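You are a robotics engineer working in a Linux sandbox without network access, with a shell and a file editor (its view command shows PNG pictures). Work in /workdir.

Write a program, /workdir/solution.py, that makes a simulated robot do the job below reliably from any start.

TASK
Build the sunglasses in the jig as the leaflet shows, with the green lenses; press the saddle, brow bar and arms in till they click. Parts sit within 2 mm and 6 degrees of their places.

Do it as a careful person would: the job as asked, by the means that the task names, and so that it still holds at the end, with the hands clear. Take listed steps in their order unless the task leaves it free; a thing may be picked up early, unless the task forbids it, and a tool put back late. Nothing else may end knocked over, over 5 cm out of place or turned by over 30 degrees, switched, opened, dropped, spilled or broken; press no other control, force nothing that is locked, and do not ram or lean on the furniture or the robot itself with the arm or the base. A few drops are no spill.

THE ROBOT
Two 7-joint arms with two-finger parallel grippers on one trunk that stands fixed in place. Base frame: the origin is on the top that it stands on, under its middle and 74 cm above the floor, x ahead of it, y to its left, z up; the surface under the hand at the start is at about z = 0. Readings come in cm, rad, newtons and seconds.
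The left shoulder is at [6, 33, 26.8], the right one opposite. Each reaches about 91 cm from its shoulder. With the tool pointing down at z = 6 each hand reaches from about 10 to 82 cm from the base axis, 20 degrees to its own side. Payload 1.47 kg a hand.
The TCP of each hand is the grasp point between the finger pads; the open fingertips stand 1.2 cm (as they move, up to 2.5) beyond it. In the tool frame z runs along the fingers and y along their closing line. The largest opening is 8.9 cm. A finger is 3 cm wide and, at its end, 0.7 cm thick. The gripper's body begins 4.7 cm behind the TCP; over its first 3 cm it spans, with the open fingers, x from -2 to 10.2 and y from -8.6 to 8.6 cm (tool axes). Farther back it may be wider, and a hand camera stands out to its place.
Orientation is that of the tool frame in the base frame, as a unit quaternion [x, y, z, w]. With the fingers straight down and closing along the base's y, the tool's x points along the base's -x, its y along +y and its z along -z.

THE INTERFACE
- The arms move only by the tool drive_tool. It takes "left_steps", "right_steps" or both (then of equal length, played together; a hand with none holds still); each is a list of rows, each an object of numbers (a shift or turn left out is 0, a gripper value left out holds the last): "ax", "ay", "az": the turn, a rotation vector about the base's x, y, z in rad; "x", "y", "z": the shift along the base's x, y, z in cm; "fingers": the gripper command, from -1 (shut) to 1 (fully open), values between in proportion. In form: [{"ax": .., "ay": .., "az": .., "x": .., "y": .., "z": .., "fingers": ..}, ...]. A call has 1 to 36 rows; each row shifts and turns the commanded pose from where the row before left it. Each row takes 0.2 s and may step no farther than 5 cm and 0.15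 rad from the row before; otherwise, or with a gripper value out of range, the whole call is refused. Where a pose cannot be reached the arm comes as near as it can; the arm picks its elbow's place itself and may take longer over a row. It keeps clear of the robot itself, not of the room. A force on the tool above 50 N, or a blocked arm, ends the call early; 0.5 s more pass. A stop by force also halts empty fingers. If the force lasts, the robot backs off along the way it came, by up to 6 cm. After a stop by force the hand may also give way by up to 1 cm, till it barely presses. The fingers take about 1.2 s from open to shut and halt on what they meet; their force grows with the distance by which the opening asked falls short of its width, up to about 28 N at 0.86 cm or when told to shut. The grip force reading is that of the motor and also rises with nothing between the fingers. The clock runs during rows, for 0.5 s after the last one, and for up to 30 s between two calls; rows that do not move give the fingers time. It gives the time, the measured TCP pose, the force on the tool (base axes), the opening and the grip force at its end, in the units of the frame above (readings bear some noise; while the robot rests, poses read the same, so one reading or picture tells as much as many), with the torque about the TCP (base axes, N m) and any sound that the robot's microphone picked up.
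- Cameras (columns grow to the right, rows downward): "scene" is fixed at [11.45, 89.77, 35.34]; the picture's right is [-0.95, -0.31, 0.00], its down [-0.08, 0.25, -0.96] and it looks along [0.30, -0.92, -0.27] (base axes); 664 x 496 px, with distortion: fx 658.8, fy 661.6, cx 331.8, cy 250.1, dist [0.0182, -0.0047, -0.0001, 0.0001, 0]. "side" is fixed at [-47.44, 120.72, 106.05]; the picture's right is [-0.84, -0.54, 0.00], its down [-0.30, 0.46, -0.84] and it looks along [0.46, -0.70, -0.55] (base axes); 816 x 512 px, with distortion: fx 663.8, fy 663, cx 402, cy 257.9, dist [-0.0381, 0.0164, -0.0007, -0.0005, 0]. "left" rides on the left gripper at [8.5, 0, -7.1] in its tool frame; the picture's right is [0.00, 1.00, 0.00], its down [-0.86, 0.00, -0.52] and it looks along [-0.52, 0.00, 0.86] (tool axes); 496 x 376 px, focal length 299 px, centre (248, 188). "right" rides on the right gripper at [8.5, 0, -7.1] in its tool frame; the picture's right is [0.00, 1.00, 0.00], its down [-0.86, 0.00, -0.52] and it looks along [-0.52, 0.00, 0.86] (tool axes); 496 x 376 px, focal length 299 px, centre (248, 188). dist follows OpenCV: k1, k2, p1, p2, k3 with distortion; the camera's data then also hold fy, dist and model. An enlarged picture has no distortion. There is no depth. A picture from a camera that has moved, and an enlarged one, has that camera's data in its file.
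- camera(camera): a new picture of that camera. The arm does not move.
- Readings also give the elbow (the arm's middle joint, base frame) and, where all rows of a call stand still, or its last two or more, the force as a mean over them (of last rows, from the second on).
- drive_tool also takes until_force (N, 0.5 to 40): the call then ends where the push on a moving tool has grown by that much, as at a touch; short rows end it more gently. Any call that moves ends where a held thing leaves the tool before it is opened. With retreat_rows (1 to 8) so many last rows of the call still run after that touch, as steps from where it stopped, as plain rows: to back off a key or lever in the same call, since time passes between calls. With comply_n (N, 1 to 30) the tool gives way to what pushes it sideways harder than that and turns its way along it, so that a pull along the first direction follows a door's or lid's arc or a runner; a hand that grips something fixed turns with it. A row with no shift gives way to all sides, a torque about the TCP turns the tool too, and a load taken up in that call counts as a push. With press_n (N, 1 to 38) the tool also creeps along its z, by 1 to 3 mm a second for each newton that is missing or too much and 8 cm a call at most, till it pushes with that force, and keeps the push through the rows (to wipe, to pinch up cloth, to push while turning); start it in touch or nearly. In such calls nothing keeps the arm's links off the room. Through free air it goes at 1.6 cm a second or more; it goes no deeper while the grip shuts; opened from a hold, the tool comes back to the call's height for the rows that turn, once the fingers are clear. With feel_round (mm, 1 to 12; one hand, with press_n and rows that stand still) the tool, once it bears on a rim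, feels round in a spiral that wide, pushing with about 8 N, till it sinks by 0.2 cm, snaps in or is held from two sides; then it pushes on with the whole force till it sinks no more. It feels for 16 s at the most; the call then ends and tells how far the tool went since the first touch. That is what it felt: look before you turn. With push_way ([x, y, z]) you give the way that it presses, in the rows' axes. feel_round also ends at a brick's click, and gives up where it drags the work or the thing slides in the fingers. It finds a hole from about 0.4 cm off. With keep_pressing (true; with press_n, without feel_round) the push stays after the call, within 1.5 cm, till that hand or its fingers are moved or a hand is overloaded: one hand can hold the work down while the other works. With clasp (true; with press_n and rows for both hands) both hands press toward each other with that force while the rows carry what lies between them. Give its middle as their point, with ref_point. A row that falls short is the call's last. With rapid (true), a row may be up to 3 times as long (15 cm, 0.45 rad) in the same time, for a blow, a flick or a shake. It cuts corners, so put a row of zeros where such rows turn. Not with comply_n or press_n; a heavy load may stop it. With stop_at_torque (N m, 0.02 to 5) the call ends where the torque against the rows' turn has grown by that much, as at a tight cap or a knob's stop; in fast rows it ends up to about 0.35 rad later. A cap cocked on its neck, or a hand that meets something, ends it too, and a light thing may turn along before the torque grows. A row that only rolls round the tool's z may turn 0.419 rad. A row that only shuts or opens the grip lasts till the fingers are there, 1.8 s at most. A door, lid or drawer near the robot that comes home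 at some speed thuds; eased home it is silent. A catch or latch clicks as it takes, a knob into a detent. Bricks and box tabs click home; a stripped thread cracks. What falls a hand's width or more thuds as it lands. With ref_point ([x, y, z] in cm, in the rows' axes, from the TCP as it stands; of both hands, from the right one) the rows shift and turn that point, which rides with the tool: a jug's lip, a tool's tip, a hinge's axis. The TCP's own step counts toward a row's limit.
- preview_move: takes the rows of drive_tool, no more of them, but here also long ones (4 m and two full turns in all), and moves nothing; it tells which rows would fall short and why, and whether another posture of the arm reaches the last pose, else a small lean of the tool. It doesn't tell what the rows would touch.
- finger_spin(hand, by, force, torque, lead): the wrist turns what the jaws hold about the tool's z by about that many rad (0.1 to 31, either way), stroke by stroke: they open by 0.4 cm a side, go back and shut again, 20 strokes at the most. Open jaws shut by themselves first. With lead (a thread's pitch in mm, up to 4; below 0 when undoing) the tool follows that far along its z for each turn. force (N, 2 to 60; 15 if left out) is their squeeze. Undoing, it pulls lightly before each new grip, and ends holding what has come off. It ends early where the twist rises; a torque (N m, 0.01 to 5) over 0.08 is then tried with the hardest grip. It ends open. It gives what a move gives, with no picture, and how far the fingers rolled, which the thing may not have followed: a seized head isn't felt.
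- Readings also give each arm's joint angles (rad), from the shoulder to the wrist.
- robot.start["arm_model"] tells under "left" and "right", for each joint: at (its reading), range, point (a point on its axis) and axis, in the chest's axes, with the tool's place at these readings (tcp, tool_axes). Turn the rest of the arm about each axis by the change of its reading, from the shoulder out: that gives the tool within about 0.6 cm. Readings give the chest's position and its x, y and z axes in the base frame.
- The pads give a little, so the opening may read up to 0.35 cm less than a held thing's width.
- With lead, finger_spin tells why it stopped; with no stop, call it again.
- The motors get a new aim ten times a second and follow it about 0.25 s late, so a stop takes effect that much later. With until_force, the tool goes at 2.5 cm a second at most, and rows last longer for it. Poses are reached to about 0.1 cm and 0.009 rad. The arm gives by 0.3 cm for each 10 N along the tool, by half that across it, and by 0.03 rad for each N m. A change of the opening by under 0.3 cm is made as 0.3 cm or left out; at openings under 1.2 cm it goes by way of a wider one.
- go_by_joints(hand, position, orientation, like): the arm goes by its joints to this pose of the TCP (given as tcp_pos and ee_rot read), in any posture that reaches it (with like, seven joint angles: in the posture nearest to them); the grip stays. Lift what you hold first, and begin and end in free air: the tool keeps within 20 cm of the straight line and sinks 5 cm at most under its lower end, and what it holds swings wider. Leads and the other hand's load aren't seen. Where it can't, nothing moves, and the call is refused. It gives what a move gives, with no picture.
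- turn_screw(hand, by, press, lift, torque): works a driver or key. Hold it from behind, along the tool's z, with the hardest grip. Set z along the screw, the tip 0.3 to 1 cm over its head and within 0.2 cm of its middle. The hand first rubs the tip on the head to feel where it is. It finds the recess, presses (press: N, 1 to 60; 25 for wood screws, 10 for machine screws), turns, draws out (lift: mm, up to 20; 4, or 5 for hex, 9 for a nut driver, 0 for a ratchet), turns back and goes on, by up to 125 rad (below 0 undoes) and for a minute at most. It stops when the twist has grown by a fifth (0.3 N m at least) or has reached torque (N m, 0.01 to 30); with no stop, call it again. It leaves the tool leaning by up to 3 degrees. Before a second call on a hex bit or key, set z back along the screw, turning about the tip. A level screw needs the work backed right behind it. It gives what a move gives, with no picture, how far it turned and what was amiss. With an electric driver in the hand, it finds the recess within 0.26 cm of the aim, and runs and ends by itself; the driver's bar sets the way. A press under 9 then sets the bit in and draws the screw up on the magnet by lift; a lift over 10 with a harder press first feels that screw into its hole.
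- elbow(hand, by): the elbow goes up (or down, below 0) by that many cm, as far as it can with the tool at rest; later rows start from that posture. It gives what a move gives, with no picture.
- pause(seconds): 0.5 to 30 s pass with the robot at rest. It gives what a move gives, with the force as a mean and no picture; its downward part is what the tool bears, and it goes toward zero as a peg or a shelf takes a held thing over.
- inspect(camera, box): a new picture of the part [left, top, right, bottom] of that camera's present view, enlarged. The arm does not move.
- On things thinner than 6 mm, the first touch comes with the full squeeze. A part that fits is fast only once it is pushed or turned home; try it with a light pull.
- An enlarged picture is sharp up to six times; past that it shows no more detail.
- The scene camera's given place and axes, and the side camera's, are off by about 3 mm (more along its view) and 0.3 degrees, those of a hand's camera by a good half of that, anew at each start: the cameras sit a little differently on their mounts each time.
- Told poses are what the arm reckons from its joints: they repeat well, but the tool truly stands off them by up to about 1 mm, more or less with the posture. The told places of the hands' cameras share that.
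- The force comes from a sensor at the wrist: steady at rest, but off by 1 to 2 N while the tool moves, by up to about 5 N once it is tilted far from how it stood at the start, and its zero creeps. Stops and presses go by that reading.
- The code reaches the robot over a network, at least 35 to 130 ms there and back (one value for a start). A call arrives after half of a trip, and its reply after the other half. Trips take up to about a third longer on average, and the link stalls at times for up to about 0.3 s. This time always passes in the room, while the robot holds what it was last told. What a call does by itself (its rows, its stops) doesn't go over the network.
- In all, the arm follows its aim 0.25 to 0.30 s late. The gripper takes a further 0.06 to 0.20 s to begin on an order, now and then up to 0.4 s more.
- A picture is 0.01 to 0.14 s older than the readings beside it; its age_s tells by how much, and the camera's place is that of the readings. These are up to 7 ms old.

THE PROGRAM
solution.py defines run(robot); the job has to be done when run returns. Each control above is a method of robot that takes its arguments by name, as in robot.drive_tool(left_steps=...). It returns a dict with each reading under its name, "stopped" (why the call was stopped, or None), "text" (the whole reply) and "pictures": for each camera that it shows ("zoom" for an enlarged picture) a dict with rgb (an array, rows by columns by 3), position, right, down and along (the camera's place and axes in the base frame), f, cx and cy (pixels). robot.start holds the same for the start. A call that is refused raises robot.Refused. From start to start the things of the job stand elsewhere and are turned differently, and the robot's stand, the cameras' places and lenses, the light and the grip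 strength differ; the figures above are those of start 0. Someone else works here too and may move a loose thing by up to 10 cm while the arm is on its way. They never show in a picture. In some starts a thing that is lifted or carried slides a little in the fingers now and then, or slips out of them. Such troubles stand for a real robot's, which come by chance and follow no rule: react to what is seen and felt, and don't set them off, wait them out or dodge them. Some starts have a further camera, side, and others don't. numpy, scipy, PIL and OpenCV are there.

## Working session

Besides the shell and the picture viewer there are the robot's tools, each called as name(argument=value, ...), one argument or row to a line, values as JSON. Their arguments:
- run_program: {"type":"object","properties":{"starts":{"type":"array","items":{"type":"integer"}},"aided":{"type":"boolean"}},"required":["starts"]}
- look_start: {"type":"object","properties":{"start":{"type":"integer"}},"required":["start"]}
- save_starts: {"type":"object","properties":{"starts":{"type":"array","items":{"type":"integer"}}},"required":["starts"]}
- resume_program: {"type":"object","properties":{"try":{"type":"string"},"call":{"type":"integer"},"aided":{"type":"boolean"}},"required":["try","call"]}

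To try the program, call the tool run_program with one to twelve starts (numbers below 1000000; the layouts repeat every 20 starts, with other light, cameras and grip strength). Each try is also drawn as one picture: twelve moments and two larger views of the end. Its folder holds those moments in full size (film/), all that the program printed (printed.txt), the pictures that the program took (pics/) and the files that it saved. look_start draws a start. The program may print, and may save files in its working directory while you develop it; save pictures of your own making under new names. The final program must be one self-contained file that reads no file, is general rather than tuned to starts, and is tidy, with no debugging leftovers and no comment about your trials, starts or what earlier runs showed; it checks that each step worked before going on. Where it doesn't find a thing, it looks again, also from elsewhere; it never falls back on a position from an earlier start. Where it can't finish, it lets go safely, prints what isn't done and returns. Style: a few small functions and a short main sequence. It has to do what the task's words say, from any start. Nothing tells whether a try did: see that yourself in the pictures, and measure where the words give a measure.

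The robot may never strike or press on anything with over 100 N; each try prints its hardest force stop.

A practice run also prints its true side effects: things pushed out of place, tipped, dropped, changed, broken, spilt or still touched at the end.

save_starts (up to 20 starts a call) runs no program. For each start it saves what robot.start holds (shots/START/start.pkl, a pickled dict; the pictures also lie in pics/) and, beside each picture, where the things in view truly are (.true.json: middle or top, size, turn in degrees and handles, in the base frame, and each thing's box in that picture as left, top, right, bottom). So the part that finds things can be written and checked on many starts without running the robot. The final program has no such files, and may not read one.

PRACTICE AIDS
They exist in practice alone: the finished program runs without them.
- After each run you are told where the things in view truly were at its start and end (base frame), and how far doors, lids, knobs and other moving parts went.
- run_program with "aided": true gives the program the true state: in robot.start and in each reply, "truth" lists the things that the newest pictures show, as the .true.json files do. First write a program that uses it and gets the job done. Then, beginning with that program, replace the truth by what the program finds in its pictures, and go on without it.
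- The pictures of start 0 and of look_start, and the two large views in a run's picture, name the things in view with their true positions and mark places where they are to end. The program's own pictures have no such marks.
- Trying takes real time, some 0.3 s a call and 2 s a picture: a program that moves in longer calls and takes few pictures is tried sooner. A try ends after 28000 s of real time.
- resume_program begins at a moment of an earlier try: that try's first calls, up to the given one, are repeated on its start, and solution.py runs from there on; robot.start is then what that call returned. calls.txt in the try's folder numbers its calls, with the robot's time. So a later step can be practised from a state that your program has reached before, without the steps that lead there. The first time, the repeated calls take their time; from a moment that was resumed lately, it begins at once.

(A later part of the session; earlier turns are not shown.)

View /workdir/runs/027_start0/film.png

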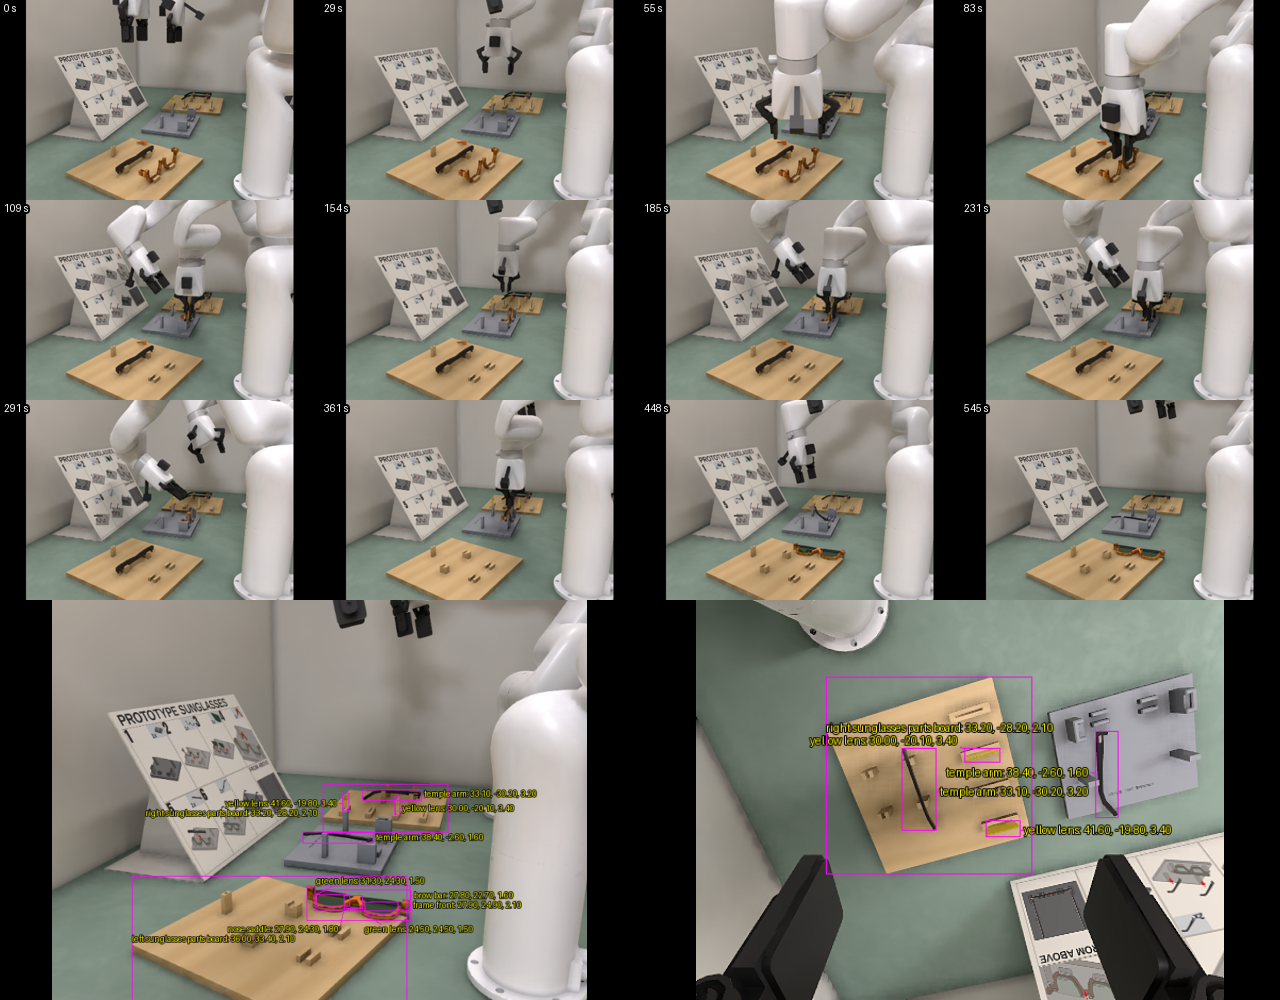

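```bash
cd /workdir; wc -l src/*.py; cat src/j_steps.py
```

```text
  190 src/a_geometry.py
  103 src/b_parts.py
  164 src/c_fit.py
   69 src/d_arm.py
  113 src/e_hand.py
  196 src/f_route.py
  113 src/g_find.py
  181 src/h_grasp.py
  152 src/i_look.py
  210 src/j_steps.py
 1491 total


# ---------------------------------------------------------------- the steps

def close_on(hand, part, grasp):
    """Shut the fingers and check that they have the part."""
    hand.grip(0)
    if not max(0.1, grasp.width - 0.4) < hand.width < grasp.width + 0.3:
        hand.grip(grasp.width + 1.4)
        hand.move(hand.aim @ shift(z=-2), 1)
        raise Trouble(f"the fingers missed the {part.name}")
    offset = inv(hand.T) @ part.T @ grasp.T
    part.rest_on(hand, hand.T @ shift(offset[0, 3], 0, offset[2, 3]) @ inv(grasp.T))


def let_go(hand, part, base, back=2):
    part.rest_on(base, part.T)
    hand.grip(hand.width + 0.9)
    hand.move(hand.aim @ shift(z=-back), 1)


def pick(cell, part):
    hand, grasp, opening = plan_pick(cell, part)
    tool = part.T @ grasp.T
    ready = tool @ shift(z=-2)
    park(hand.other)
    hand.grip(opening)
    travel(hand, above(ready, hand_balls(opening)), ready, tool)
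    blocked = hand.move(ready, 1.5, until_force=6)
    if blocked or coverage(hand.zoom(part.hull, 1), part, cell.obstacles(part)) < 0.3:
        raise Trouble(f"the {part.name} is no longer where it was seen")
    if hand.move(tool, 0.3, until_force=4) and np.linalg.norm(hand.T[:3, 3] - tool[:3, 3]) > 0.35:
        raise Trouble(f"the fingers met something on their way to the {part.name}")
    close_on(hand, part, grasp)
    hand.move(shift(z=1.5) @ hand.aim, 0.5)
    rise(hand)


def put_down(cell, part):
    """Lay the part on a free spot of the table."""
    hand, balls, obstacles = part.base, present_balls(part.base), cell.obstacles(part)

    def judge(T):
        free = min(body.shape.gap(apply(inv(body.T), T[:3, 3:].T * [1, 1, 0]), 20) for body in obstacles) > part.shape.radius / 2 + 1.5
        choice = free and clearance(T, hand.width + 1, obstacles) > 0.3 and choose_posture(hand, [above(T, balls), T], balls)
        return choice and (choice[0], T)

    lowest = min(apply(DOWN @ part.relative, part.shape.hull)[:, 2].min(), headroom(DOWN, hand.width))
    options = [(np.hypot(x - 30, y) / 20, shift(x, y, -lowest) @ turn("z", yaw) @ DOWN)
               for x, y, yaw in grid(np.arange(18, 56, 2), np.arange(-36, 44, 2), (0, 90 * hand.sign))]
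    best = cheapest(options, judge)
    if best is None:
        raise Trouble(f"there is no room to lay the {part.name} down")
    park(hand.other)
    travel(hand, above(best[1], balls), best[1])
    hand.move(shift(z=-0.3) @ best[1], 0.5, until_force=3)
    let_go(hand, part, cell.table)
    rise(hand)


def hand_over(cell, part):
    """Pass the part to the other hand, in a grasp that suits its seat."""
    giver, taker = part.base, part.base.other
    plan = plan_hand_over(giver, part)
    if plan is None:
        put_down(cell, part)
        raise Trouble(f"the {part.name} could not be gripped in a way that suits its seat")
    grasp, held, giver_posture, ready, taker_posture = plan
    park(taker)
    travel(giver, held, q=giver_posture)
    taker.grip(grasp.width + 1.3)
    travel(taker, ready, q=taker_posture)
    measure(cell, part, first=True)
    if clearance(part.T @ grasp.T, taker.width, [cell.grippers()[giver.sign < 0]]) < 0.05:
        raise Trouble(f"the {part.name} has shifted in the fingers")
    taker.move(part.T @ grasp.T @ shift(z=-3), 1.5)
    measure(cell, part)
    taker.move(part.T @ grasp.T, 0.3, until_force=4)
    close_on(taker, part, grasp)
    giver.grip(giver.width + 0.8)
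    giver.move(giver.aim @ shift(z=-7), 1)
    park(giver)


def carry(cell, part):
    """Bring the part over its seat in a grasp that suits it, with the other hand's camera watching."""
    for _ in range(4):
        hand = part.base
        if seating_cost(hand, part, part.relative, hand.width) is None:
            hand_over(cell, part)
            continue
        park(hand.other)
        travel(hand, *seat_poses(part, part.relative))
        low = apply(part.goal @ shift(*part.kind.hover), part.shape.hull)
        lowered = Body(hand_shape(round(hand.width, 1)), seat_poses(part, part.relative)[1])
        go_and_face(hand.other, low, facing(hand.T), 25, 23, [lowered, *cell.obstacles(part)], sink=6)
        measure(cell, part, first=True)
        if part.misplacement()[2] < 25 and seating_cost(hand, part, part.relative, hand.width) is not None:
            return
    raise Trouble(f"the {part.name} could not be brought to its seat")


def line_up(cell, part):
    """Hold the part just over its seat, as the pictures show it."""
    hand = part.base
    hand.move(shift(z=1) @ seat_poses(part, part.relative)[1], 1.5)
    for _ in range(3):
        hover = seat_poses(part, part.relative)[1]
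        hand.move(hover, 0.5, until_force=4)
        measure(cell, part)
        if (np.array(part.misplacement(part.kind.hover)) < [0.2, 0.3, 2.5]).all():
            break
    over = shift(z=part.kind.hover[2]) @ seat_poses(part, part.relative)[2]
    hand.move(over, 0.5)
    hand.settle(over, apply(over @ part.relative, grid((-part.kind.span, part.kind.span), (0,), (0,))))


def insert(cell, part):
    """Lower the part into its seat, feeling for the way in where it meets a rim, and let go of it."""
    hand, depth = part.base, part.kind.hover[2] + 0.15
    for _ in range(4):
        line_up(cell, part)
        clicks = cell.clicks
        hand.move(shift(z=-depth) @ hand.aim, 0.3, until_force=3)
        if part.misplacement()[1] > part.kind.entry:
            hand.push(10, 3, feel_round=2)
        part.clicked = cell.clicks > clicks
        if not part.clicked:
            measure(cell, part)
        if part.clicked or part.sits(part.kind.entry):
            let_go(hand, part, part.host)
            return rise(hand)
        hand.move(shift(z=depth - part.misplacement()[1]) @ hand.aim, 0.5)
    raise Trouble(f"the {part.name} does not go into its seat")


def press_home(cell, part):
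    """Press the part down with shut fingers till it clicks."""
    balls, clicks = hand_balls(0), cell.clicks

    def judge(hand, T):
        choice = choose_posture(hand, [above(T, balls), T], balls)
        return choice and (choice[0], (hand, T))

    for spot in part.kind.presses:
        best = cheapest([(0, hand, part.goal @ spot @ turn("z", flip)) for hand in cell.hands for flip in (0, 180)], judge)
        if best is None:
            raise Trouble(f"the {part.name} is out of reach")
        hand, T = best[1]
        park(hand.other)
        hand.grip(0)
        travel(hand, above(T, balls), T)
        hand.move(shift(z=part.kind.entry + 0.3) @ T, 1)
        for force in 12, 25, 38:
            if cell.clicks == clicks:
                hand.push(force, 8)
        rise(hand)
        part.clicked = cell.clicks > clicks
        if part.clicked:
            return


def fit_part(cell, part):
    if not part.held:
        locate(cell, part)
        if part.sits(0.12) and not part.kind.presses:
            return
        pick(cell, part)
    carry(cell, part)
    insert(cell, part)
    if not part.kind.presses:
        measure(cell, part)
        if not part.sits(0.15):
            raise Trouble(f"the {part.name} does not sit in its place")
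    elif not part.clicked:
        press_home(cell, part)
        if not part.clicked:
            raise Trouble(f"the {part.name} did not click")


def persist(cell, step, *arguments, tries=6):
    """Do the step; after trouble get the hands clear, look at the table anew and try again."""
    for attempt in range(tries):
        try:
            if attempt:
                survey(cell)
            return step(cell, *arguments)
        except (Trouble, cell.robot.Refused) as trouble:
            print("Trouble:", trouble)
    raise Trouble("too many tries")


def run(robot):
    cell = Cell(robot)
    try:
        for step in survey, calibrate, survey, stock_take:
            persist(cell, step, tries=3)
        for part in cell.front, cell.saddle:
            part.rest_on(None, cell.left_board.T)
            persist(cell, locate, part, tries=2)
        for part in cell.parts:
            persist(cell, fit_part, part)
            part.rest_on(part.host, part.T if part is cell.front else part.goal)
            part.done = True
    except Trouble:
        print("Not done:", ", ".join(part.name for part in cell.parts if not part.done))
    for hand in cell.hands:
        if hand.part:
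            put_down(cell, hand.part)
    park_both(cell)
```

```bash
cd /workdir; cat src/e_hand.py src/b_parts.py
```

```text
# ---------------------------------------------------------------- the hands

WIDE_OPEN = 8.87


class Trouble(Exception):
    """A step did not work out."""


class Hand:
    """One arm with its gripper and camera."""

    def __init__(self, cell, side):
        self.cell, self.side, self.sign = cell, side, 1 if side == "left" else -1
        self.chain = Chain(cell.now["arm_model"][side], np.array(cell.now["chest position"]))
        self.mount = Body(None, np.eye(4), [0.2] * 3 + [0.003] * 3)
        self.aim = self.T

    @property
    def T(self):
        T = shift(*self.cell.now[self.side + "_tcp_pos"])
        T[:3, :3] = Rotation.from_quat(self.cell.now[self.side + "_ee_rot"]).as_matrix()
        return T

    @property
    def joints(self):
        return np.array(self.cell.now[self.side + "_joint angles"])

    @property
    def width(self):
        return self.cell.now[self.side + "_width"]

    @property
    def other(self):
        return self.cell.hands[self.side == "left"]

    @property
    def part(self):
        return next((part for part in self.cell.parts if part.base is self), None)

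    def check_hold(self):
        part = self.part
        if part and self.width < 0.1:
            part.rest_on(None, part.T)
            raise Trouble(f"the {part.name} slipped out of the fingers")

    def drive(self, poses, width=None, **options):
        """One row to each pose; tells why the call stopped, if it did."""
        rows = []
        for T in poses:
            step = np.r_[T[:3, 3] - self.aim[:3, 3], to_twist(T @ inv(self.aim))[3:]]
            rows.append(dict(zip(("x", "y", "z", "ax", "ay", "az"), map(float, step))))
            if width is not None:
                rows[-1]["fingers"] = float(np.clip(2 * width / WIDE_OPEN - 1, -1, 1))
            self.aim = T
        stopped = self.cell.call("drive_tool", **{self.side + "_steps": rows}, **options)
        if stopped or "press_n" in options:
            self.aim = self.T
        self.check_hold()
        return stopped

    def move(self, goal, step=2.0, **options):
        """Go straight to the goal, that many cm a row."""
        way, swing = goal[:3, 3] - self.aim[:3, 3], to_twist(goal @ inv(self.aim))[3:]
        count = int(np.clip(np.ceil(max(np.linalg.norm(way) / step, np.linalg.norm(swing) / 0.1)), 1, 36))
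        shares = np.arange(1, count + 1)[:, None] / count
        poses = from_twist(shares * np.r_[0, 0, 0, swing]) @ self.aim
        poses[:, :3, 3] = self.aim[:3, 3] + shares * way
        return self.drive(poses, **options)

    def settle(self, goal, point):
        """Nudge the aim till a point that rides with the tool truly stands where the goal would put it, seen from above."""
        local = apply(inv(goal), point)
        for _ in range(4):
            if np.abs(apply(self.T, local) - point)[..., :2].max() > 0.04:
                self.drive([goal @ inv(self.T) @ self.aim])

    def push(self, force, rows, **options):
        """Bear down where the tool stands."""
        self.drive([self.aim] * rows, press_n=force, push_way=[0, 0, -1], **options)

    def grip(self, width):
        self.drive([self.aim], width)

    def jump(self, goal, q):
        quaternion = Rotation.from_matrix(goal[:3, :3]).as_quat()
        stopped = self.cell.call("go_by_joints", hand=self.side, position=goal[:3, 3].tolist(),
                                 orientation=quaternion.tolist(), like=q.tolist())
        self.aim = self.T if stopped else goal
        self.check_hold()
        if stopped:
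            raise Trouble(f"the {self.side} arm was stopped on its way: {stopped}")

    def picture(self):
        return View(self.cell.robot.camera(camera=self.side)["pictures"][self.side], self.mount, self.cell.grippers())

    def zoom(self, points, margin):
        """An enlarged picture that takes in the points."""
        camera = apply(inv(self.T @ CAMERA @ self.mount.T), points)
        depth, size = np.maximum(camera[:, 2:], 5), np.array([248, 188])
        uv = np.clip(camera[:, :2] / depth * 299, -size, size)
        half = size * np.clip(((np.ptp(uv, axis=0) / 2 + margin * 299 / depth.min()) / size).max(), 1 / 6, 1)
        middle = size + np.clip((uv.min(0) + uv.max(0)) / 2, half - size, size - half)
        frame = [int(round(v)) for v in (*(middle - half), *(middle + half))]
        return View(self.cell.robot.inspect(camera=self.side, box=frame)["pictures"]["zoom"], self.mount, self.cell.grippers())


def viewpoint(target, distance, heading, pitch, lift=0):
    """The tool pose whose camera sees the target along this heading and pitch, lift degrees off its axis, away from the fingers."""
    eye = apply(shift(*target) @ turn("z", heading) @ turn("y", pitch), [-distance, 0, 0])
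    return shift(*eye) @ turn("z", heading) @ turn("y", pitch - lift - 58.77) @ DOWN @ shift(*-CAMERA[:3, 3])


# ---------------------------------------------------------------- the things of the job
# In the jig, a thing's x runs to the robot's right, its y away from the robot and its z up.

def socket(x0, x1, y0, y1, z):
    corners = [(x0, y0, z), (x1, y0, z), (x1, y1, z), (x0, y1, z)]
    return [(corners[i - 1], corners[i], (0, 0, 1)) for i in range(4)]


def jig_shape():
    prisms = [box(-10, 10, -8.48, 8.48, 0.2, 1.3)]
    for s in 1, -1:
        prisms += [box(s * 6.6, s * 8.03, -7, -3.95, 1.3, 4.52), box(s * 7.34, s * 8.03, -7, -3.95, 4.52, 4.84),
                   box(s * 6.6, s * 7.34, -7, -6.39, 4.52, 4.84), box(s * 6.6, s * 7.34, -4.56, -3.95, 4.52, 4.84),
                   box(s * 2.2, s * 4.6, -7, -6.39, 1.3, 2.32), box(s * 2.2, s * 4.6, -5.61, -5, 1.3, 2.32),
                   box(s * 6.1, s * 7.6, 1.6, 2.4, 1.3, 5.8, 0.03)]
    return Shape(prisms, 0.3)


def board_shape(holders):
    return Shape([box(-12.5, 12.5, -12.5, 12.5, 0, 1.2)] + [box(*sides, 1.2, top) for *sides, top in holders], 0.3)


def front_shape():
    notch = [(0, 3.41), (0.49, 3.41), (0.49, 3.8)]
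    opening = [(1.15, 3.8), (1.17, 3.2), (1.26, 2.55), (1.49, 1.91), (1.72, 1.32), (1.92, 1.0), (2.31, 0.79), (2.9, 0.64),
               (3.6, 0.61), (4.41, 0.67), (5.04, 0.93), (5.32, 1.29), (5.52, 1.99), (5.69, 2.7), (5.7, 3.8)]
    groove = [(0.92, 3.8), (0.94, 3.17), (1.04, 2.49), (1.5, 1.2), (1.77, 0.82), (2.23, 0.57), (2.87, 0.41), (3.6, 0.38),
              (4.47, 0.45), (5.18, 0.75), (5.53, 1.19), (5.92, 2.67), (5.93, 3.8)]
    outside = [(7.3, 3.8), (7.3, 2.7), (6.42, 2.7), (6.27, 2.51), (5.87, 1.06), (5.67, 0.67), (5.29, 0.35), (4.6, 0.08),
               (3.6, 0), (2.5, 0.07), (1.84, 0.32), (1.39, 0.65), (1.09, 1.27), (0.66, 2.52), (0.52, 2.7), (0, 2.7)]
    face = mirrored(notch + opening + outside)
    prisms = [Prism(face, -0.345, -0.13, 0.03), Prism(face, 0.13, 0.345, 0.03), Prism(mirrored(notch + groove + outside), -0.13, 0.13)]
    lines = socket(-0.23, 0.23, -0.13, 0.13, 3.41)
    for s in 1, -1:
        prisms.append(box(s * 6.4, s * 7.3, 0.345, 1.4, 2.72, 3.79, 0.03))
        lines += socket(s * 6.57, s * 7.03, -0.13, 0.13, 3.8) + socket(s * 6.67, s * 7.03, 0.6, 1.15, 3.79)
    return Shape(prisms, 0.15, "orange", lines)


def lens_shape():
    """Its nose side, which is cut away more, lies toward -x."""
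    outline = [(-2.32, 3.79), (-2.48, 3.63), (-2.47, 2.95), (-2.34, 2.0), (-1.77, 0.57), (-1.56, 0.37), (-0.91, 0.07), (-0.56, 0),
               (0.69, 0), (1.0, 0.04), (1.79, 0.36), (1.97, 0.58), (2.1, 0.85), (2.43, 2.05), (2.48, 2.35), (2.48, 3.63), (2.32, 3.79)]
    return Shape([Prism(outline, -0.11, 0.11, 0.04)], 0.12, "green")


def saddle_shape():
    body = [(0.45, 0.385), (0.54, -0.5), (1.29, -2.0), (1.2, -2.3), (0.955, -2.235), (0.25, -0.895), (0, -0.79)]
    return Shape([Prism(mirrored(body), 0.39, 0.91, 0.03), box(-0.45, 0.45, -0.34, 0.39, 0, 0.385, 0.03),
                  box(-0.2, 0.2, -0.11, 0.11, -0.44, 0)], 0.08, "orange")


def brow_shape():
    half = [(0, 0.82), (1.6, 1.01), (3.4, 1.16), (4.7, 1.16), (6.2, 1.1), (7.3, 0.99), (7.3, 0)]
    pegs = [box(s * 6.6, s * 7.0, -0.11, 0.11, -0.65, 0) for s in (1, -1)]
    return Shape([Prism(mirrored(half), -0.35, 0.35, 0.03)] + pegs, 0.12, "black")


def temple_shape():
    """Its own x runs from the peg to the ear piece."""
    side = [(-0.45, 0), (2.48, 0), (4.99, 0.27), (8.9, 0.27), (10.38, -0.17), (12.69, -1.85), (13.25, -1.5), (13.12, -1.29),
            (10.86, 0.31), (9.07, 0.82), (-0.45, 0.97)]
    return Shape([Prism(side, -0.22, 0.22, 0.04), box(-0.25, 0.25, -0.155, 0.155, -0.62, 0)], 0.12, "black")


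def finger_reach(width):
    """How far the fingertips stand beyond the TCP at this opening."""
    return np.sqrt(5.47 ** 2 - (width / 2 - 0.935) ** 2) - 3.03


def finger_prisms(width):
    tip, prisms = finger_reach(width), []
    for s in 1, -1:
        for half, end, corner, inner, outer in (1.5, tip - 0.1, 0.3, 0, 0.1), (1.6, tip, 0.35, 0.1, 0.65), (0.85, tip - 0.8, 0.6, 0.65, 1.32):
            rounded = [(half, tip - 3.9), (half, end - corner), (half - 0.3 * corner, end - 0.3 * corner), (half - corner, end)]
            prisms.append(Prism(mirrored(rounded), s * (width / 2 + inner), s * (width / 2 + outer)))
    return prisms


def palm_prisms(width):
    """The hand behind the fingers: knuckles and body, without the camera."""
    root, y = finger_reach(width) - 3.9, width / 2
    knuckles = [box(-1.45, 1.45, s * (y + 0.1), s * (y + 1.8), -5, root) for s in (1, -1)]
    links = [box(-0.8, 0.8, s * y, s * (5 + 0.8 * y), -10.5, root - 1.6) for s in (1, -1)]
    return knuckles + links + [Prism([(-2.1, -4.7), (2.6, -4.7), (3.8, -15), (-3.8, -15)], -5.3, 5.3), box(-6, -3.5, -1.7, 1.7, -12.5, -8)]


@functools.lru_cache
def hand_shape(width, camera=True):
    bracket = Prism([(3.5, -13), (11, -10.5), (11, -6.3), (7, -6.3), (3.5, -11.5)], -1.8, 1.8)
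    return Shape(finger_prisms(width) + palm_prisms(width) + [bracket] * camera, 0.3)


LEAFLET = Shape([Prism([(0, 0), (19.3, 0), (19.3, 26.5)], -21, 21)], 1.0)
CAMERA = shift(8.53, -0.07, -7.07) @ turn("y", -31.23) @ turn("z", 90)
DOWN = turn("y", 180)
JIG, FRONT, LENS, SADDLE, BROW, TEMPLE = jig_shape(), front_shape(), lens_shape(), saddle_shape(), brow_shape(), temple_shape()
LEFT_BOARD = board_shape([(-0.7, 0.7, 8.1, 8.8, 4.1)] + [(s * 3.8, s * 5.2, -0.5, 1.4, 3.0) for s in (1, -1)]
                         + [(s * 2.4, s * 4.45, y, y + 0.6, 2.1) for s in (1, -1) for y in (-8.55, -7.15)])
RIGHT_BOARD = board_shape([(-11.1, -5.3, y - 0.7, y + 0.7, 2.3) for y in (-8.85, -3.05, 2.75, 8.55)]
                          + [(x - 0.85, x + 0.85, y, y + 1, top) for x in (2, 8.2) for y, top in ((-5.4, 4.1), (1.2, 4.2))])
```

```bash
cd /workdir; cat src/h_grasp.py src/i_look.py
```

```text
# ---------------------------------------------------------------- the parts and the ways to hold them

Grasp = collections.namedtuple("Grasp", "T width cost")
Kind = collections.namedtuple("Kind", "shape two_faced span hover entry presses grasps")


def pinch(axis, width, point, tilt, slide=0.0):
    """The tool pose on a part for fingers that close along its axis, with the tips at the point, slid along their width."""
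    lean = {"x": turn("x", -tilt) @ turn("z", 90), "y": turn("y", tilt), "z": turn("z", tilt) @ turn("x", -90)}[axis]
    return shift(*point) @ lean @ shift(slide) @ DOWN @ shift(z=-finger_reach(width))


def grasps(axis, width, *rows):
    """Each row holds a cost, then what pinch takes; the camera may be on either side."""
    return [Grasp(pinch(axis, width, *row) @ turn("z", flip), width, cost) for cost, *row in rows for flip in (0, 180)]


FRONT_KIND = Kind(
    FRONT, True, 7.0, (0, 0, 1.0), 0.15, [],
    grasps("y", 0.69, (0, (0, 0, 2), 0), (0.6, (0, 0, 2.75), 0), *[row for s in SIDES for row in (
        (0.3, (s * 0.9, 0, 2), 0), (0.4, (0, 0, 2.2), s * 25), (1.5, (s * 4.5, 0, 1), 0))])
    + grasps("x", 2.35, *[row for s in SIDES for row in (
        (2, (0, -s * 0.25, 3.2), s * 55, s * 1.35), (2, (0, 0, 2.9), s * 40, s * 0.9), (2, (0, 0, 2.9), s * 25, s * 0.9),
        (2, (0, -s * 0.27, 4), s * 90))])
    + grasps("z", 1.1, *[(2, (s * 7.95, y, 3.25), tilt) for s in SIDES for y, tilt in ((-0.27, 0), (0.6, 180))]))
LENS_KIND = Kind(
    LENS, True, 0, (0, 0, 3.7), 0.15, [],
    grasps("y", 0.22, (0, (0, 0, 2.2), 0), (0.5, (0, 0, 2.9), 0), *[(0.6, (0, 0, 2.5), s * 20) for s in SIDES])
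    + grasps("x", 4.96, *[(0, (0, -s * 0.09, 2.4), s * 90) for s in SIDES])
    + grasps("z", 3.79, *[(0.5, (s * 0.8, -t * 0.09, 1.9), 90 - t * 90) for s in SIDES for t in SIDES]))
SADDLE_KIND = Kind(
    SADDLE, False, 0, (0, 0.7, 1.0), 0.33, [pinch("x", 0, (0, 0.2, 0.385), 0)],
    grasps("x", 1.02, (0, (0, 0.55, 0.15), 55), (0.3, (0, 0.5, 0.1), 45, 0.7), (0.5, (0, 0.5, -0.05), 30, 1.35), (0.8, (0, 0.45, -0.3), 10, 1.6))
    + grasps("x", 2.58, *[row for s in SIDES for row in (
        (0, (0, 0.65 - s * 0.19, -2.6), s * 90), (0, (0, 0.65 - s * 0.19, -1.95), s * 60, s * 1.35))])
    + grasps("y", 0.52, *[(0, (s * x, 0.65, z), s * tilt, s * slide) for s in SIDES for x, z, tilt, slide in (
        (0.6, -1.5, 100, 1.5), (0.7, -1.5, 125, 1.2), (0.8, -1.35, 150, 0.6), (0.6, -1.6, 75, 1.5))]))
BROW_KIND = Kind(
    BROW, False, 6.8, (0, 0, 1.3), 0.4, [pinch("y", 0, (x, 0, z), 0) for x, z in ((0, 1.0), (6, 1.15), (-6, 1.15))],
    grasps("y", 0.7, (0, (0, 0, 0.12), 0), *[row for s in SIDES for row in (
        (0.6, (s * 1.8, 0, 0.12), 0), (0.5, (s * 4, 0, 1.05), s * 145, -s * 1.35))])
    + grasps("z", 1.16, *[(0, (s * 4.4, -t * 0.28, 0.58), 90 - t * 90) for s in SIDES for t in SIDES]))
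TEMPLE_KIND = Kind(
    TEMPLE, False, 0, (0, 0, 1.4), 0.38, [pinch("y", 0, (1.2, 0, 0.96), 0)],
    grasps("y", 0.44, (0, (1.2, 0, 0.15), 0), (0.2, (0.3, 0, 0.12), -33, 1.35), (0.5, (1.2, 0, 0.6), 0), (2.5, (3.9, 0, 0), 0),
           (0.5, (6, 0, 0.8), 180))
    + grasps("z", 0.68, *[(0, (x, -t * 0.17, 0.58), 90 - t * 90) for x in (5.5, 7) for t in SIDES]))


class Part:
    """A part of the sunglasses. Its base is what it rests on or is held by, or None while its place is unknown."""

    def __init__(self, name, kind, seat, host):
        self.name, self.kind, self.shape, self.seat, self.host = name, kind, kind.shape, seat, host
        self.base, self.relative, self.clicked, self.done = None, np.eye(4), False, False

    @property
    def T(self):
        return self.base.T @ self.relative if self.base else self.relative

    @property
    def goal(self):
        return self.host.T @ self.seat

    @property
    def hull(self):
        return apply(self.T, self.shape.hull)

    @property
    def held(self):
        return isinstance(self.base, Hand)

    def misplacement(self, lift=(0, 0, 0)):
        """How far the part stands beside and above its seat (cm), or a place lifted from it, and how far it is turned (degrees)."""
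        error, ends = inv(self.goal @ shift(*lift)) @ self.T, grid((-self.kind.span, self.kind.span), (0,), (0,))
        moved = apply(error, ends) - ends
        return np.abs(moved[:, :2]).max(), moved[:, 2].max(), np.degrees(np.linalg.norm(to_twist(error)[3:]))

    def sits(self, height):
        return (np.array(self.misplacement()) < [0.2, height, 6 if self.kind.presses else 3]).all()

    def rest_on(self, base, T):
        self.base, self.relative = base, inv(base.T) @ T if base else T


def tilt_of(tool):
    return np.degrees(np.arccos(np.clip(-tool[2, 2], -1, 1)))


def clearance(tool, width, bodies, limit=0.5):
    """The least distance between the hand at this opening and the bodies, up to the limit."""
    hand = hand_shape(round(width, 1))
    for body in bodies:
        T = inv(tool) @ body.T
        limit = body.shape.gap(apply(inv(T), hand.points), hand.gap(apply(T, body.shape.points), limit))
    return limit


def headroom(tool, width):
    return apply(tool, hand_shape(round(width, 1)).points)[:, 2].min()


def seat_poses(part, hold):
    """The tool poses for a first look, for a close one, and at the seat."""
    hover = part.goal @ shift(*part.kind.hover) @ inv(hold)
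    return shift(z=5.5) @ hover, hover, part.goal @ inv(hold)


def seating_cost(hand, part, hold, width):
    """How awkward it is to seat the part when it is held like this, or None where that cannot be done."""
    poses = seat_poses(part, hold)
    if tilt_of(poses[2]) > 66:
        return None
    obstacles = hand.cell.obstacles(part)
    gap = min(clearance(shift(z=part.kind.entry - 0.05) @ poses[2], w, obstacles) for w in (width, width + 1))
    choice = gap > 0 and choose_posture(hand, poses, hand_balls(width + 1))
    return choice[0] + 3 * max(0.15 - gap, 0) if choice else None


def partners(hand, part, hold, width):
    """The grasps by which the other hand could take the part over and seat it, with their costs."""
    giver = [Body(hand_shape(round(w, 1)), inv(hold)) for w in (width, width + 0.8)]
    for grasp in part.kind.grasps:
        if tilt_of(part.goal @ grasp.T) < 66:
            gap = min(clearance(grasp.T @ shift(z=-back), grasp.width + 1.3, giver) for back in (0, 2))
            cost = seating_cost(hand.other, part, inv(grasp.T), grasp.width) if gap > 0.15 else None
            if cost is not None:
                opposed = max(0.0, -grasp.T[:3, 2] @ hold[2, :3] - 0.3)
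                yield grasp.cost + cost + 4 * (0.5 - gap) + 2 * opposed, grasp


def plan_pick(cell, part):
    """The hand, the grasp and the opening by which to pick the part up."""
    obstacles = cell.obstacles(part)

    def judge(hand, grasp, opening):
        tool = part.T @ grasp.T
        ready, balls = tool @ shift(z=-2), hand_balls(opening)
        gap = min(clearance(T, w, obstacles) for T, w in ((tool, grasp.width), (tool, opening), (ready, opening), (shift(z=2) @ ready, opening)))
        if gap < 0 or headroom(tool, grasp.width) < -0.1 or clearance(tool, opening, [part]) < 0.1:
            return None
        choice = choose_posture(hand, [above(ready, balls), ready, tool], balls)
        if choice is None:
            return None
        onward = seating_cost(hand, part, inv(grasp.T), grasp.width)
        if onward is None:
            onward = 4 + min([cost for cost, _ in partners(hand, part, inv(grasp.T), grasp.width)], default=20)
        return choice[0] + onward + 4 * max(0.15 - gap, 0), (hand, grasp, opening)

    options = [(grasp.cost + tilt_of(part.T @ grasp.T) / 60 + 1.4 - play - hand.sign * part.T[1, 3] / 40, hand, grasp, grasp.width + play)
               for grasp in part.kind.grasps if tilt_of(part.T @ grasp.T) < 52 for hand in cell.hands for play in (1.4, 0.7)]
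    best = cheapest(options, judge)
    if best is None:
        raise Trouble(f"there is no room to grip the {part.name}")
    return best[1]


def plan_hand_over(giver, part):
    """The taker's grasp, and for the giver and the taker each a pose and a posture in which they meet."""
    taker, first = giver.other, inv(part.relative)

    def judge(grasp, meeting):
        held, ready = meeting @ first, meeting @ grasp.T @ shift(z=-9)
        give = choose_posture(giver, [held, held @ shift(z=-7)], present_balls(giver))
        take = give and choose_posture(taker, [ready, meeting @ grasp.T], hand_balls(grasp.width + 1.3),
                                       arm_balls(giver, give[1], present_balls(giver)))
        return take and (give[0] + take[0], (grasp, held, give[1], ready, take[1]))

    options = []
    for cost, grasp in sorted(partners(giver, part, part.relative, giver.width), key=lambda entry: entry[0])[:4]:
        across = unit(giver.sign * (grasp.T[:3, 2] - first[:3, 2]))
        ahead = unit(np.cross(across, -grasp.T[:3, 2] - first[:3, 2] + 1e-3))
        upright = np.eye(4)
        upright[:3, :3] = ahead, across, np.cross(ahead, across)
        for x, z, *angles in grid((27, 35), (16, 22), (-25, 0, 25), (-40, 0, 40), (-35, 0, 35)):
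            meeting = shift(x, 0, z) @ turn("xyz", angles) @ upright @ shift(*-grasp.T[:3, 3])
            options.append((cost + np.abs(angles).sum() / 70 + z / 20, grasp, meeting))
    best = cheapest(options, judge)


# ---------------------------------------------------------------- what the robot knows of its workplace

class Cell:
    """The robot and the things round it."""

    def __init__(self, robot):
        self.robot, self.now, self.clicks = robot, robot.start, 0
        self.hands = [Hand(self, "left"), Hand(self, "right")]
        self.right_wall, self.far_wall, self.leaflet, self.spares = -49, 64, None, []
        self.table, self.jig = Body(None, np.eye(4)), Body(JIG, np.eye(4))
        self.left_board, self.right_board = Body(LEFT_BOARD, np.eye(4)), Body(RIGHT_BOARD, np.eye(4))
        self.front = Part("frame front", FRONT_KIND, shift(0, -6, 1.82), self.jig)
        self.lenses = [Part("green lens", LENS_KIND, turn("z", angle) @ shift(3.425, 0, 0.39), self.front) for angle in (0, 180)]
        self.saddle = Part("nose saddle", SADDLE_KIND, shift(z=3.41), self.front)
        self.brow = Part("brow bar", BROW_KIND, shift(z=3.8), self.front)
        self.temples = [Part("temple arm", TEMPLE_KIND, shift(6.85 * s, 0.875, 3.79) @ turn("z", 90), self.front) for s in SIDES]
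        self.parts = [self.front, *self.lenses, self.saddle, self.brow, *self.temples]

    def call(self, name, **arguments):
        self.now = getattr(self.robot, name)(**arguments)
        self.clicks += bool(re.search("heard:.*(snap|click)", self.now["text"]))
        return self.now["stopped"]

    def grippers(self):
        return [Body(hand_shape(round(hand.width, 1), False), hand.T) for hand in self.hands]

    def other_parts(self, part):
        return [other for other in self.parts + self.spares if other is not part and other.base]

    def obstacles(self, part):
        return [self.jig, self.left_board, self.right_board, *self.other_parts(part)]

    def hand_near(self, place):
        """The hand on that side, with the other one out of its way."""
        hand = self.hands[int(place[1] < self.jig.T[1, 3])]
        park(hand.other)
        rise(hand)
        return hand


def survey(cell):
    """Find the jig, the boards, the leaflet and the walls."""
    park_both(cell)
    views = [hand.picture() for hand in cell.hands]
    jig = find_plate(views, shift(z=1.3), (20, 17), (18, 48), (-16, 22))
    x, y = jig[:2, 3]
    left, right = (find_plate(views, shift(z=1.2), (25, 25), (x - 16, x + 17), ys) for ys in ((y + 18, y + 46), (y - 46, y - 18)))
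    fitted = [Body(JIG, jig, ON_TABLE), Body(LEFT_BOARD, left, ON_TABLE), Body(RIGHT_BOARD, right, ON_TABLE)]
    fit(views, fitted, reaches=(0.6, 0.3, 0.15, 0.08))
    cell.jig.T, cell.left_board.T, cell.right_board.T = (body.T for body in fitted)
    leaflet = find_plate(views, shift(0, 9.65, 13.25) @ turn("x", 53.9), (42, 32.8), (x + 8, x + 28), (y - 14, y + 15))
    cell.leaflet = Body(LEAFLET, leaflet @ turn("z", 90))
    cell.right_wall, cell.far_wall = mat_extent(views)


def calibrate(cell):
    """Find how the hands' cameras sit on their mounts, from pictures of the jig from three sides."""
    views, points = [], apply(cell.jig.T, JIG.hull)
    for hand in cell.hands:
        for heading in 0, -90 * hand.sign, 180:
            go_and_face(hand, points, [heading], 58, 27)
            views.append(hand.zoom(points, 1))
        park(hand)
    fit(views, [Body(JIG, cell.jig.T, ON_TABLE)], (), (0.3, 0.15, 0.08, 0.04, 0.03), [hand.mount for hand in cell.hands])


def stock_take(cell):
    """Note the parts that are kept in holders, and tell the green lenses from the others."""
    cell.brow.rest_on(cell.left_board, cell.left_board.T @ shift(0, 0.5, 2.6))
    for temple, x in zip(cell.temples, (8.2, 2)):
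        temple.rest_on(cell.right_board, cell.right_board.T @ shift(x, -6.48, 3.6) @ turn("z", 90))
    racked = [Body(LENS, cell.right_board.T @ shift(-8.17, y, 1.5)) for y in (-8.85, -3.05, 2.75, 8.55)]
    points = np.concatenate([apply(lens.T, LENS.hull) for lens in racked])
    hand = cell.hand_near(points[0])
    go_and_face(hand, points, facing(cell.right_board.T), 45, 30)
    view = hand.zoom(points, 1)
    racked.sort(key=lambda lens: -coverage(view, lens, [cell.right_board, *racked]))
    cell.spares = [Part("spare lens", LENS_KIND, None, None) for _ in racked[2:]]
    for part, lens in zip(cell.lenses + cell.spares, racked):
        part.rest_on(cell.right_board, lens.T)


def facing(T):
    """The two headings along the pose's y axis."""
    heading = np.degrees(np.arctan2(T[1, 1], T[0, 1]))
    return [heading, heading + 180]


def recognise(cell, part, views, place, guesses, either_way):
    """The part's pose in the pictures, from one of the guesses or in any orientation near the place; None if it is not there."""
    obstacles, loose = cell.obstacles(part), [0.5] * 3 + [0.2] * 3

    def both_ways(poses):
        return [T @ turn("z", angle) for T in poses for angle in (0, 180)]

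    score, T = best_fit(views, part.shape, both_ways(guesses) if either_way else guesses, obstacles, [0.3] * 3 + [0.05] * 3)
    if score < 0.5:
        guesses = match_silhouettes(views, part.shape, place, cell.other_parts(part))
        score, T = max((score + 0.05, T), best_fit(views, part.shape, both_ways(guesses), obstacles, loose), key=lambda entry: entry[0])
    return T if score > 0.4 else None


def look_closely(cell, part, points, guesses):
    """Look at the points from two sides; tells whether the part was found there."""
    place, obstacles = (points.min(0) + points.max(0)) / 2, cell.obstacles(part)
    hand = cell.hand_near(place)
    heading = go_and_face(hand, points, facing(guesses[0]) if guesses else [0], 50, 21, obstacles)
    views = [hand.zoom(points, 1.5)]
    go_and_face(hand, points, [heading - 70, heading + 70], 50, 21, obstacles)
    T = recognise(cell, part, [*views, hand.zoom(points, 1.5)], place, guesses, part.kind.two_faced)
    if T is not None:
        part.rest_on(cell.table, T)
    return T is not None


def likely_places(cell, part):
    """Places that show the part's colour, in pictures from more and more sides."""
    areas = sorted((cell.left_board, cell.jig, cell.right_board), key=lambda area: np.linalg.norm(area.T[:2, 3] - part.T[:2, 3]))
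    for heading, area in itertools.product((0, 90, 270, 180), areas):
        hand = cell.hand_near(area.T[:3, 3] + [0, np.sign(180 - heading), 0] * np.array(-0.1))
        go_and_face(hand, apply(area.T, area.shape.hull), [heading], 68, 36)
        patches = blobs(hand.picture(), part.shape, [cell.leaflet, *cell.other_parts(part)])
        yield from [place for place, misfit in sorted(patches, key=lambda patch: patch[1])[:2] if misfit < 0.9]


def locate(cell, part):
    """Find the part where it was left, or else search the table for it."""
    if part.base and look_closely(cell, part, part.hull, [part.T]):
        return
    part.rest_on(None, part.T)
    for place in likely_places(cell, part):
        if look_closely(cell, part, place + grid(SIDES, SIDES, (-0.2, 0.2)) * 0.8 * part.shape.radius, []):
            return
    raise Trouble(f"the {part.name} was not found")


def measure(cell, part, first=False):
    """Find the part in the fingers or at its seat with both cameras, together with what it goes into."""
    views = [hand.zoom(part.hull, 4 if first else 2) for hand in cell.hands]
    guesses = [part.T, slip_in_fingers(views, part, part.base.T)] if part.held else [part.T]
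    T = recognise(cell, part, views, apply(part.T, part.shape.middle), guesses, first and part.kind.two_faced)
    if T is None:
        raise Trouble(f"the {part.name} is not seen where it should be")
    body, built = Body(part.shape, T, [0.1] * 3 + [0.02] * 3), [other for other in cell.parts if other.done and other is not cell.front]
    hosts = {host: Body(host.shape, host.T, [0.07] * 3 + [0.005] * 3) for host in (cell.jig, part.host)}
    fit(views, [body, *hosts.values()], built, (0.12, 0.06, 0.04, 0.025), [view.slop for view in views])
    cell.jig.T = hosts[cell.jig].T
    if part is not cell.front:
        cell.front.rest_on(cell.jig, hosts[cell.front].T)
    part.rest_on(part.base, body.T)
```

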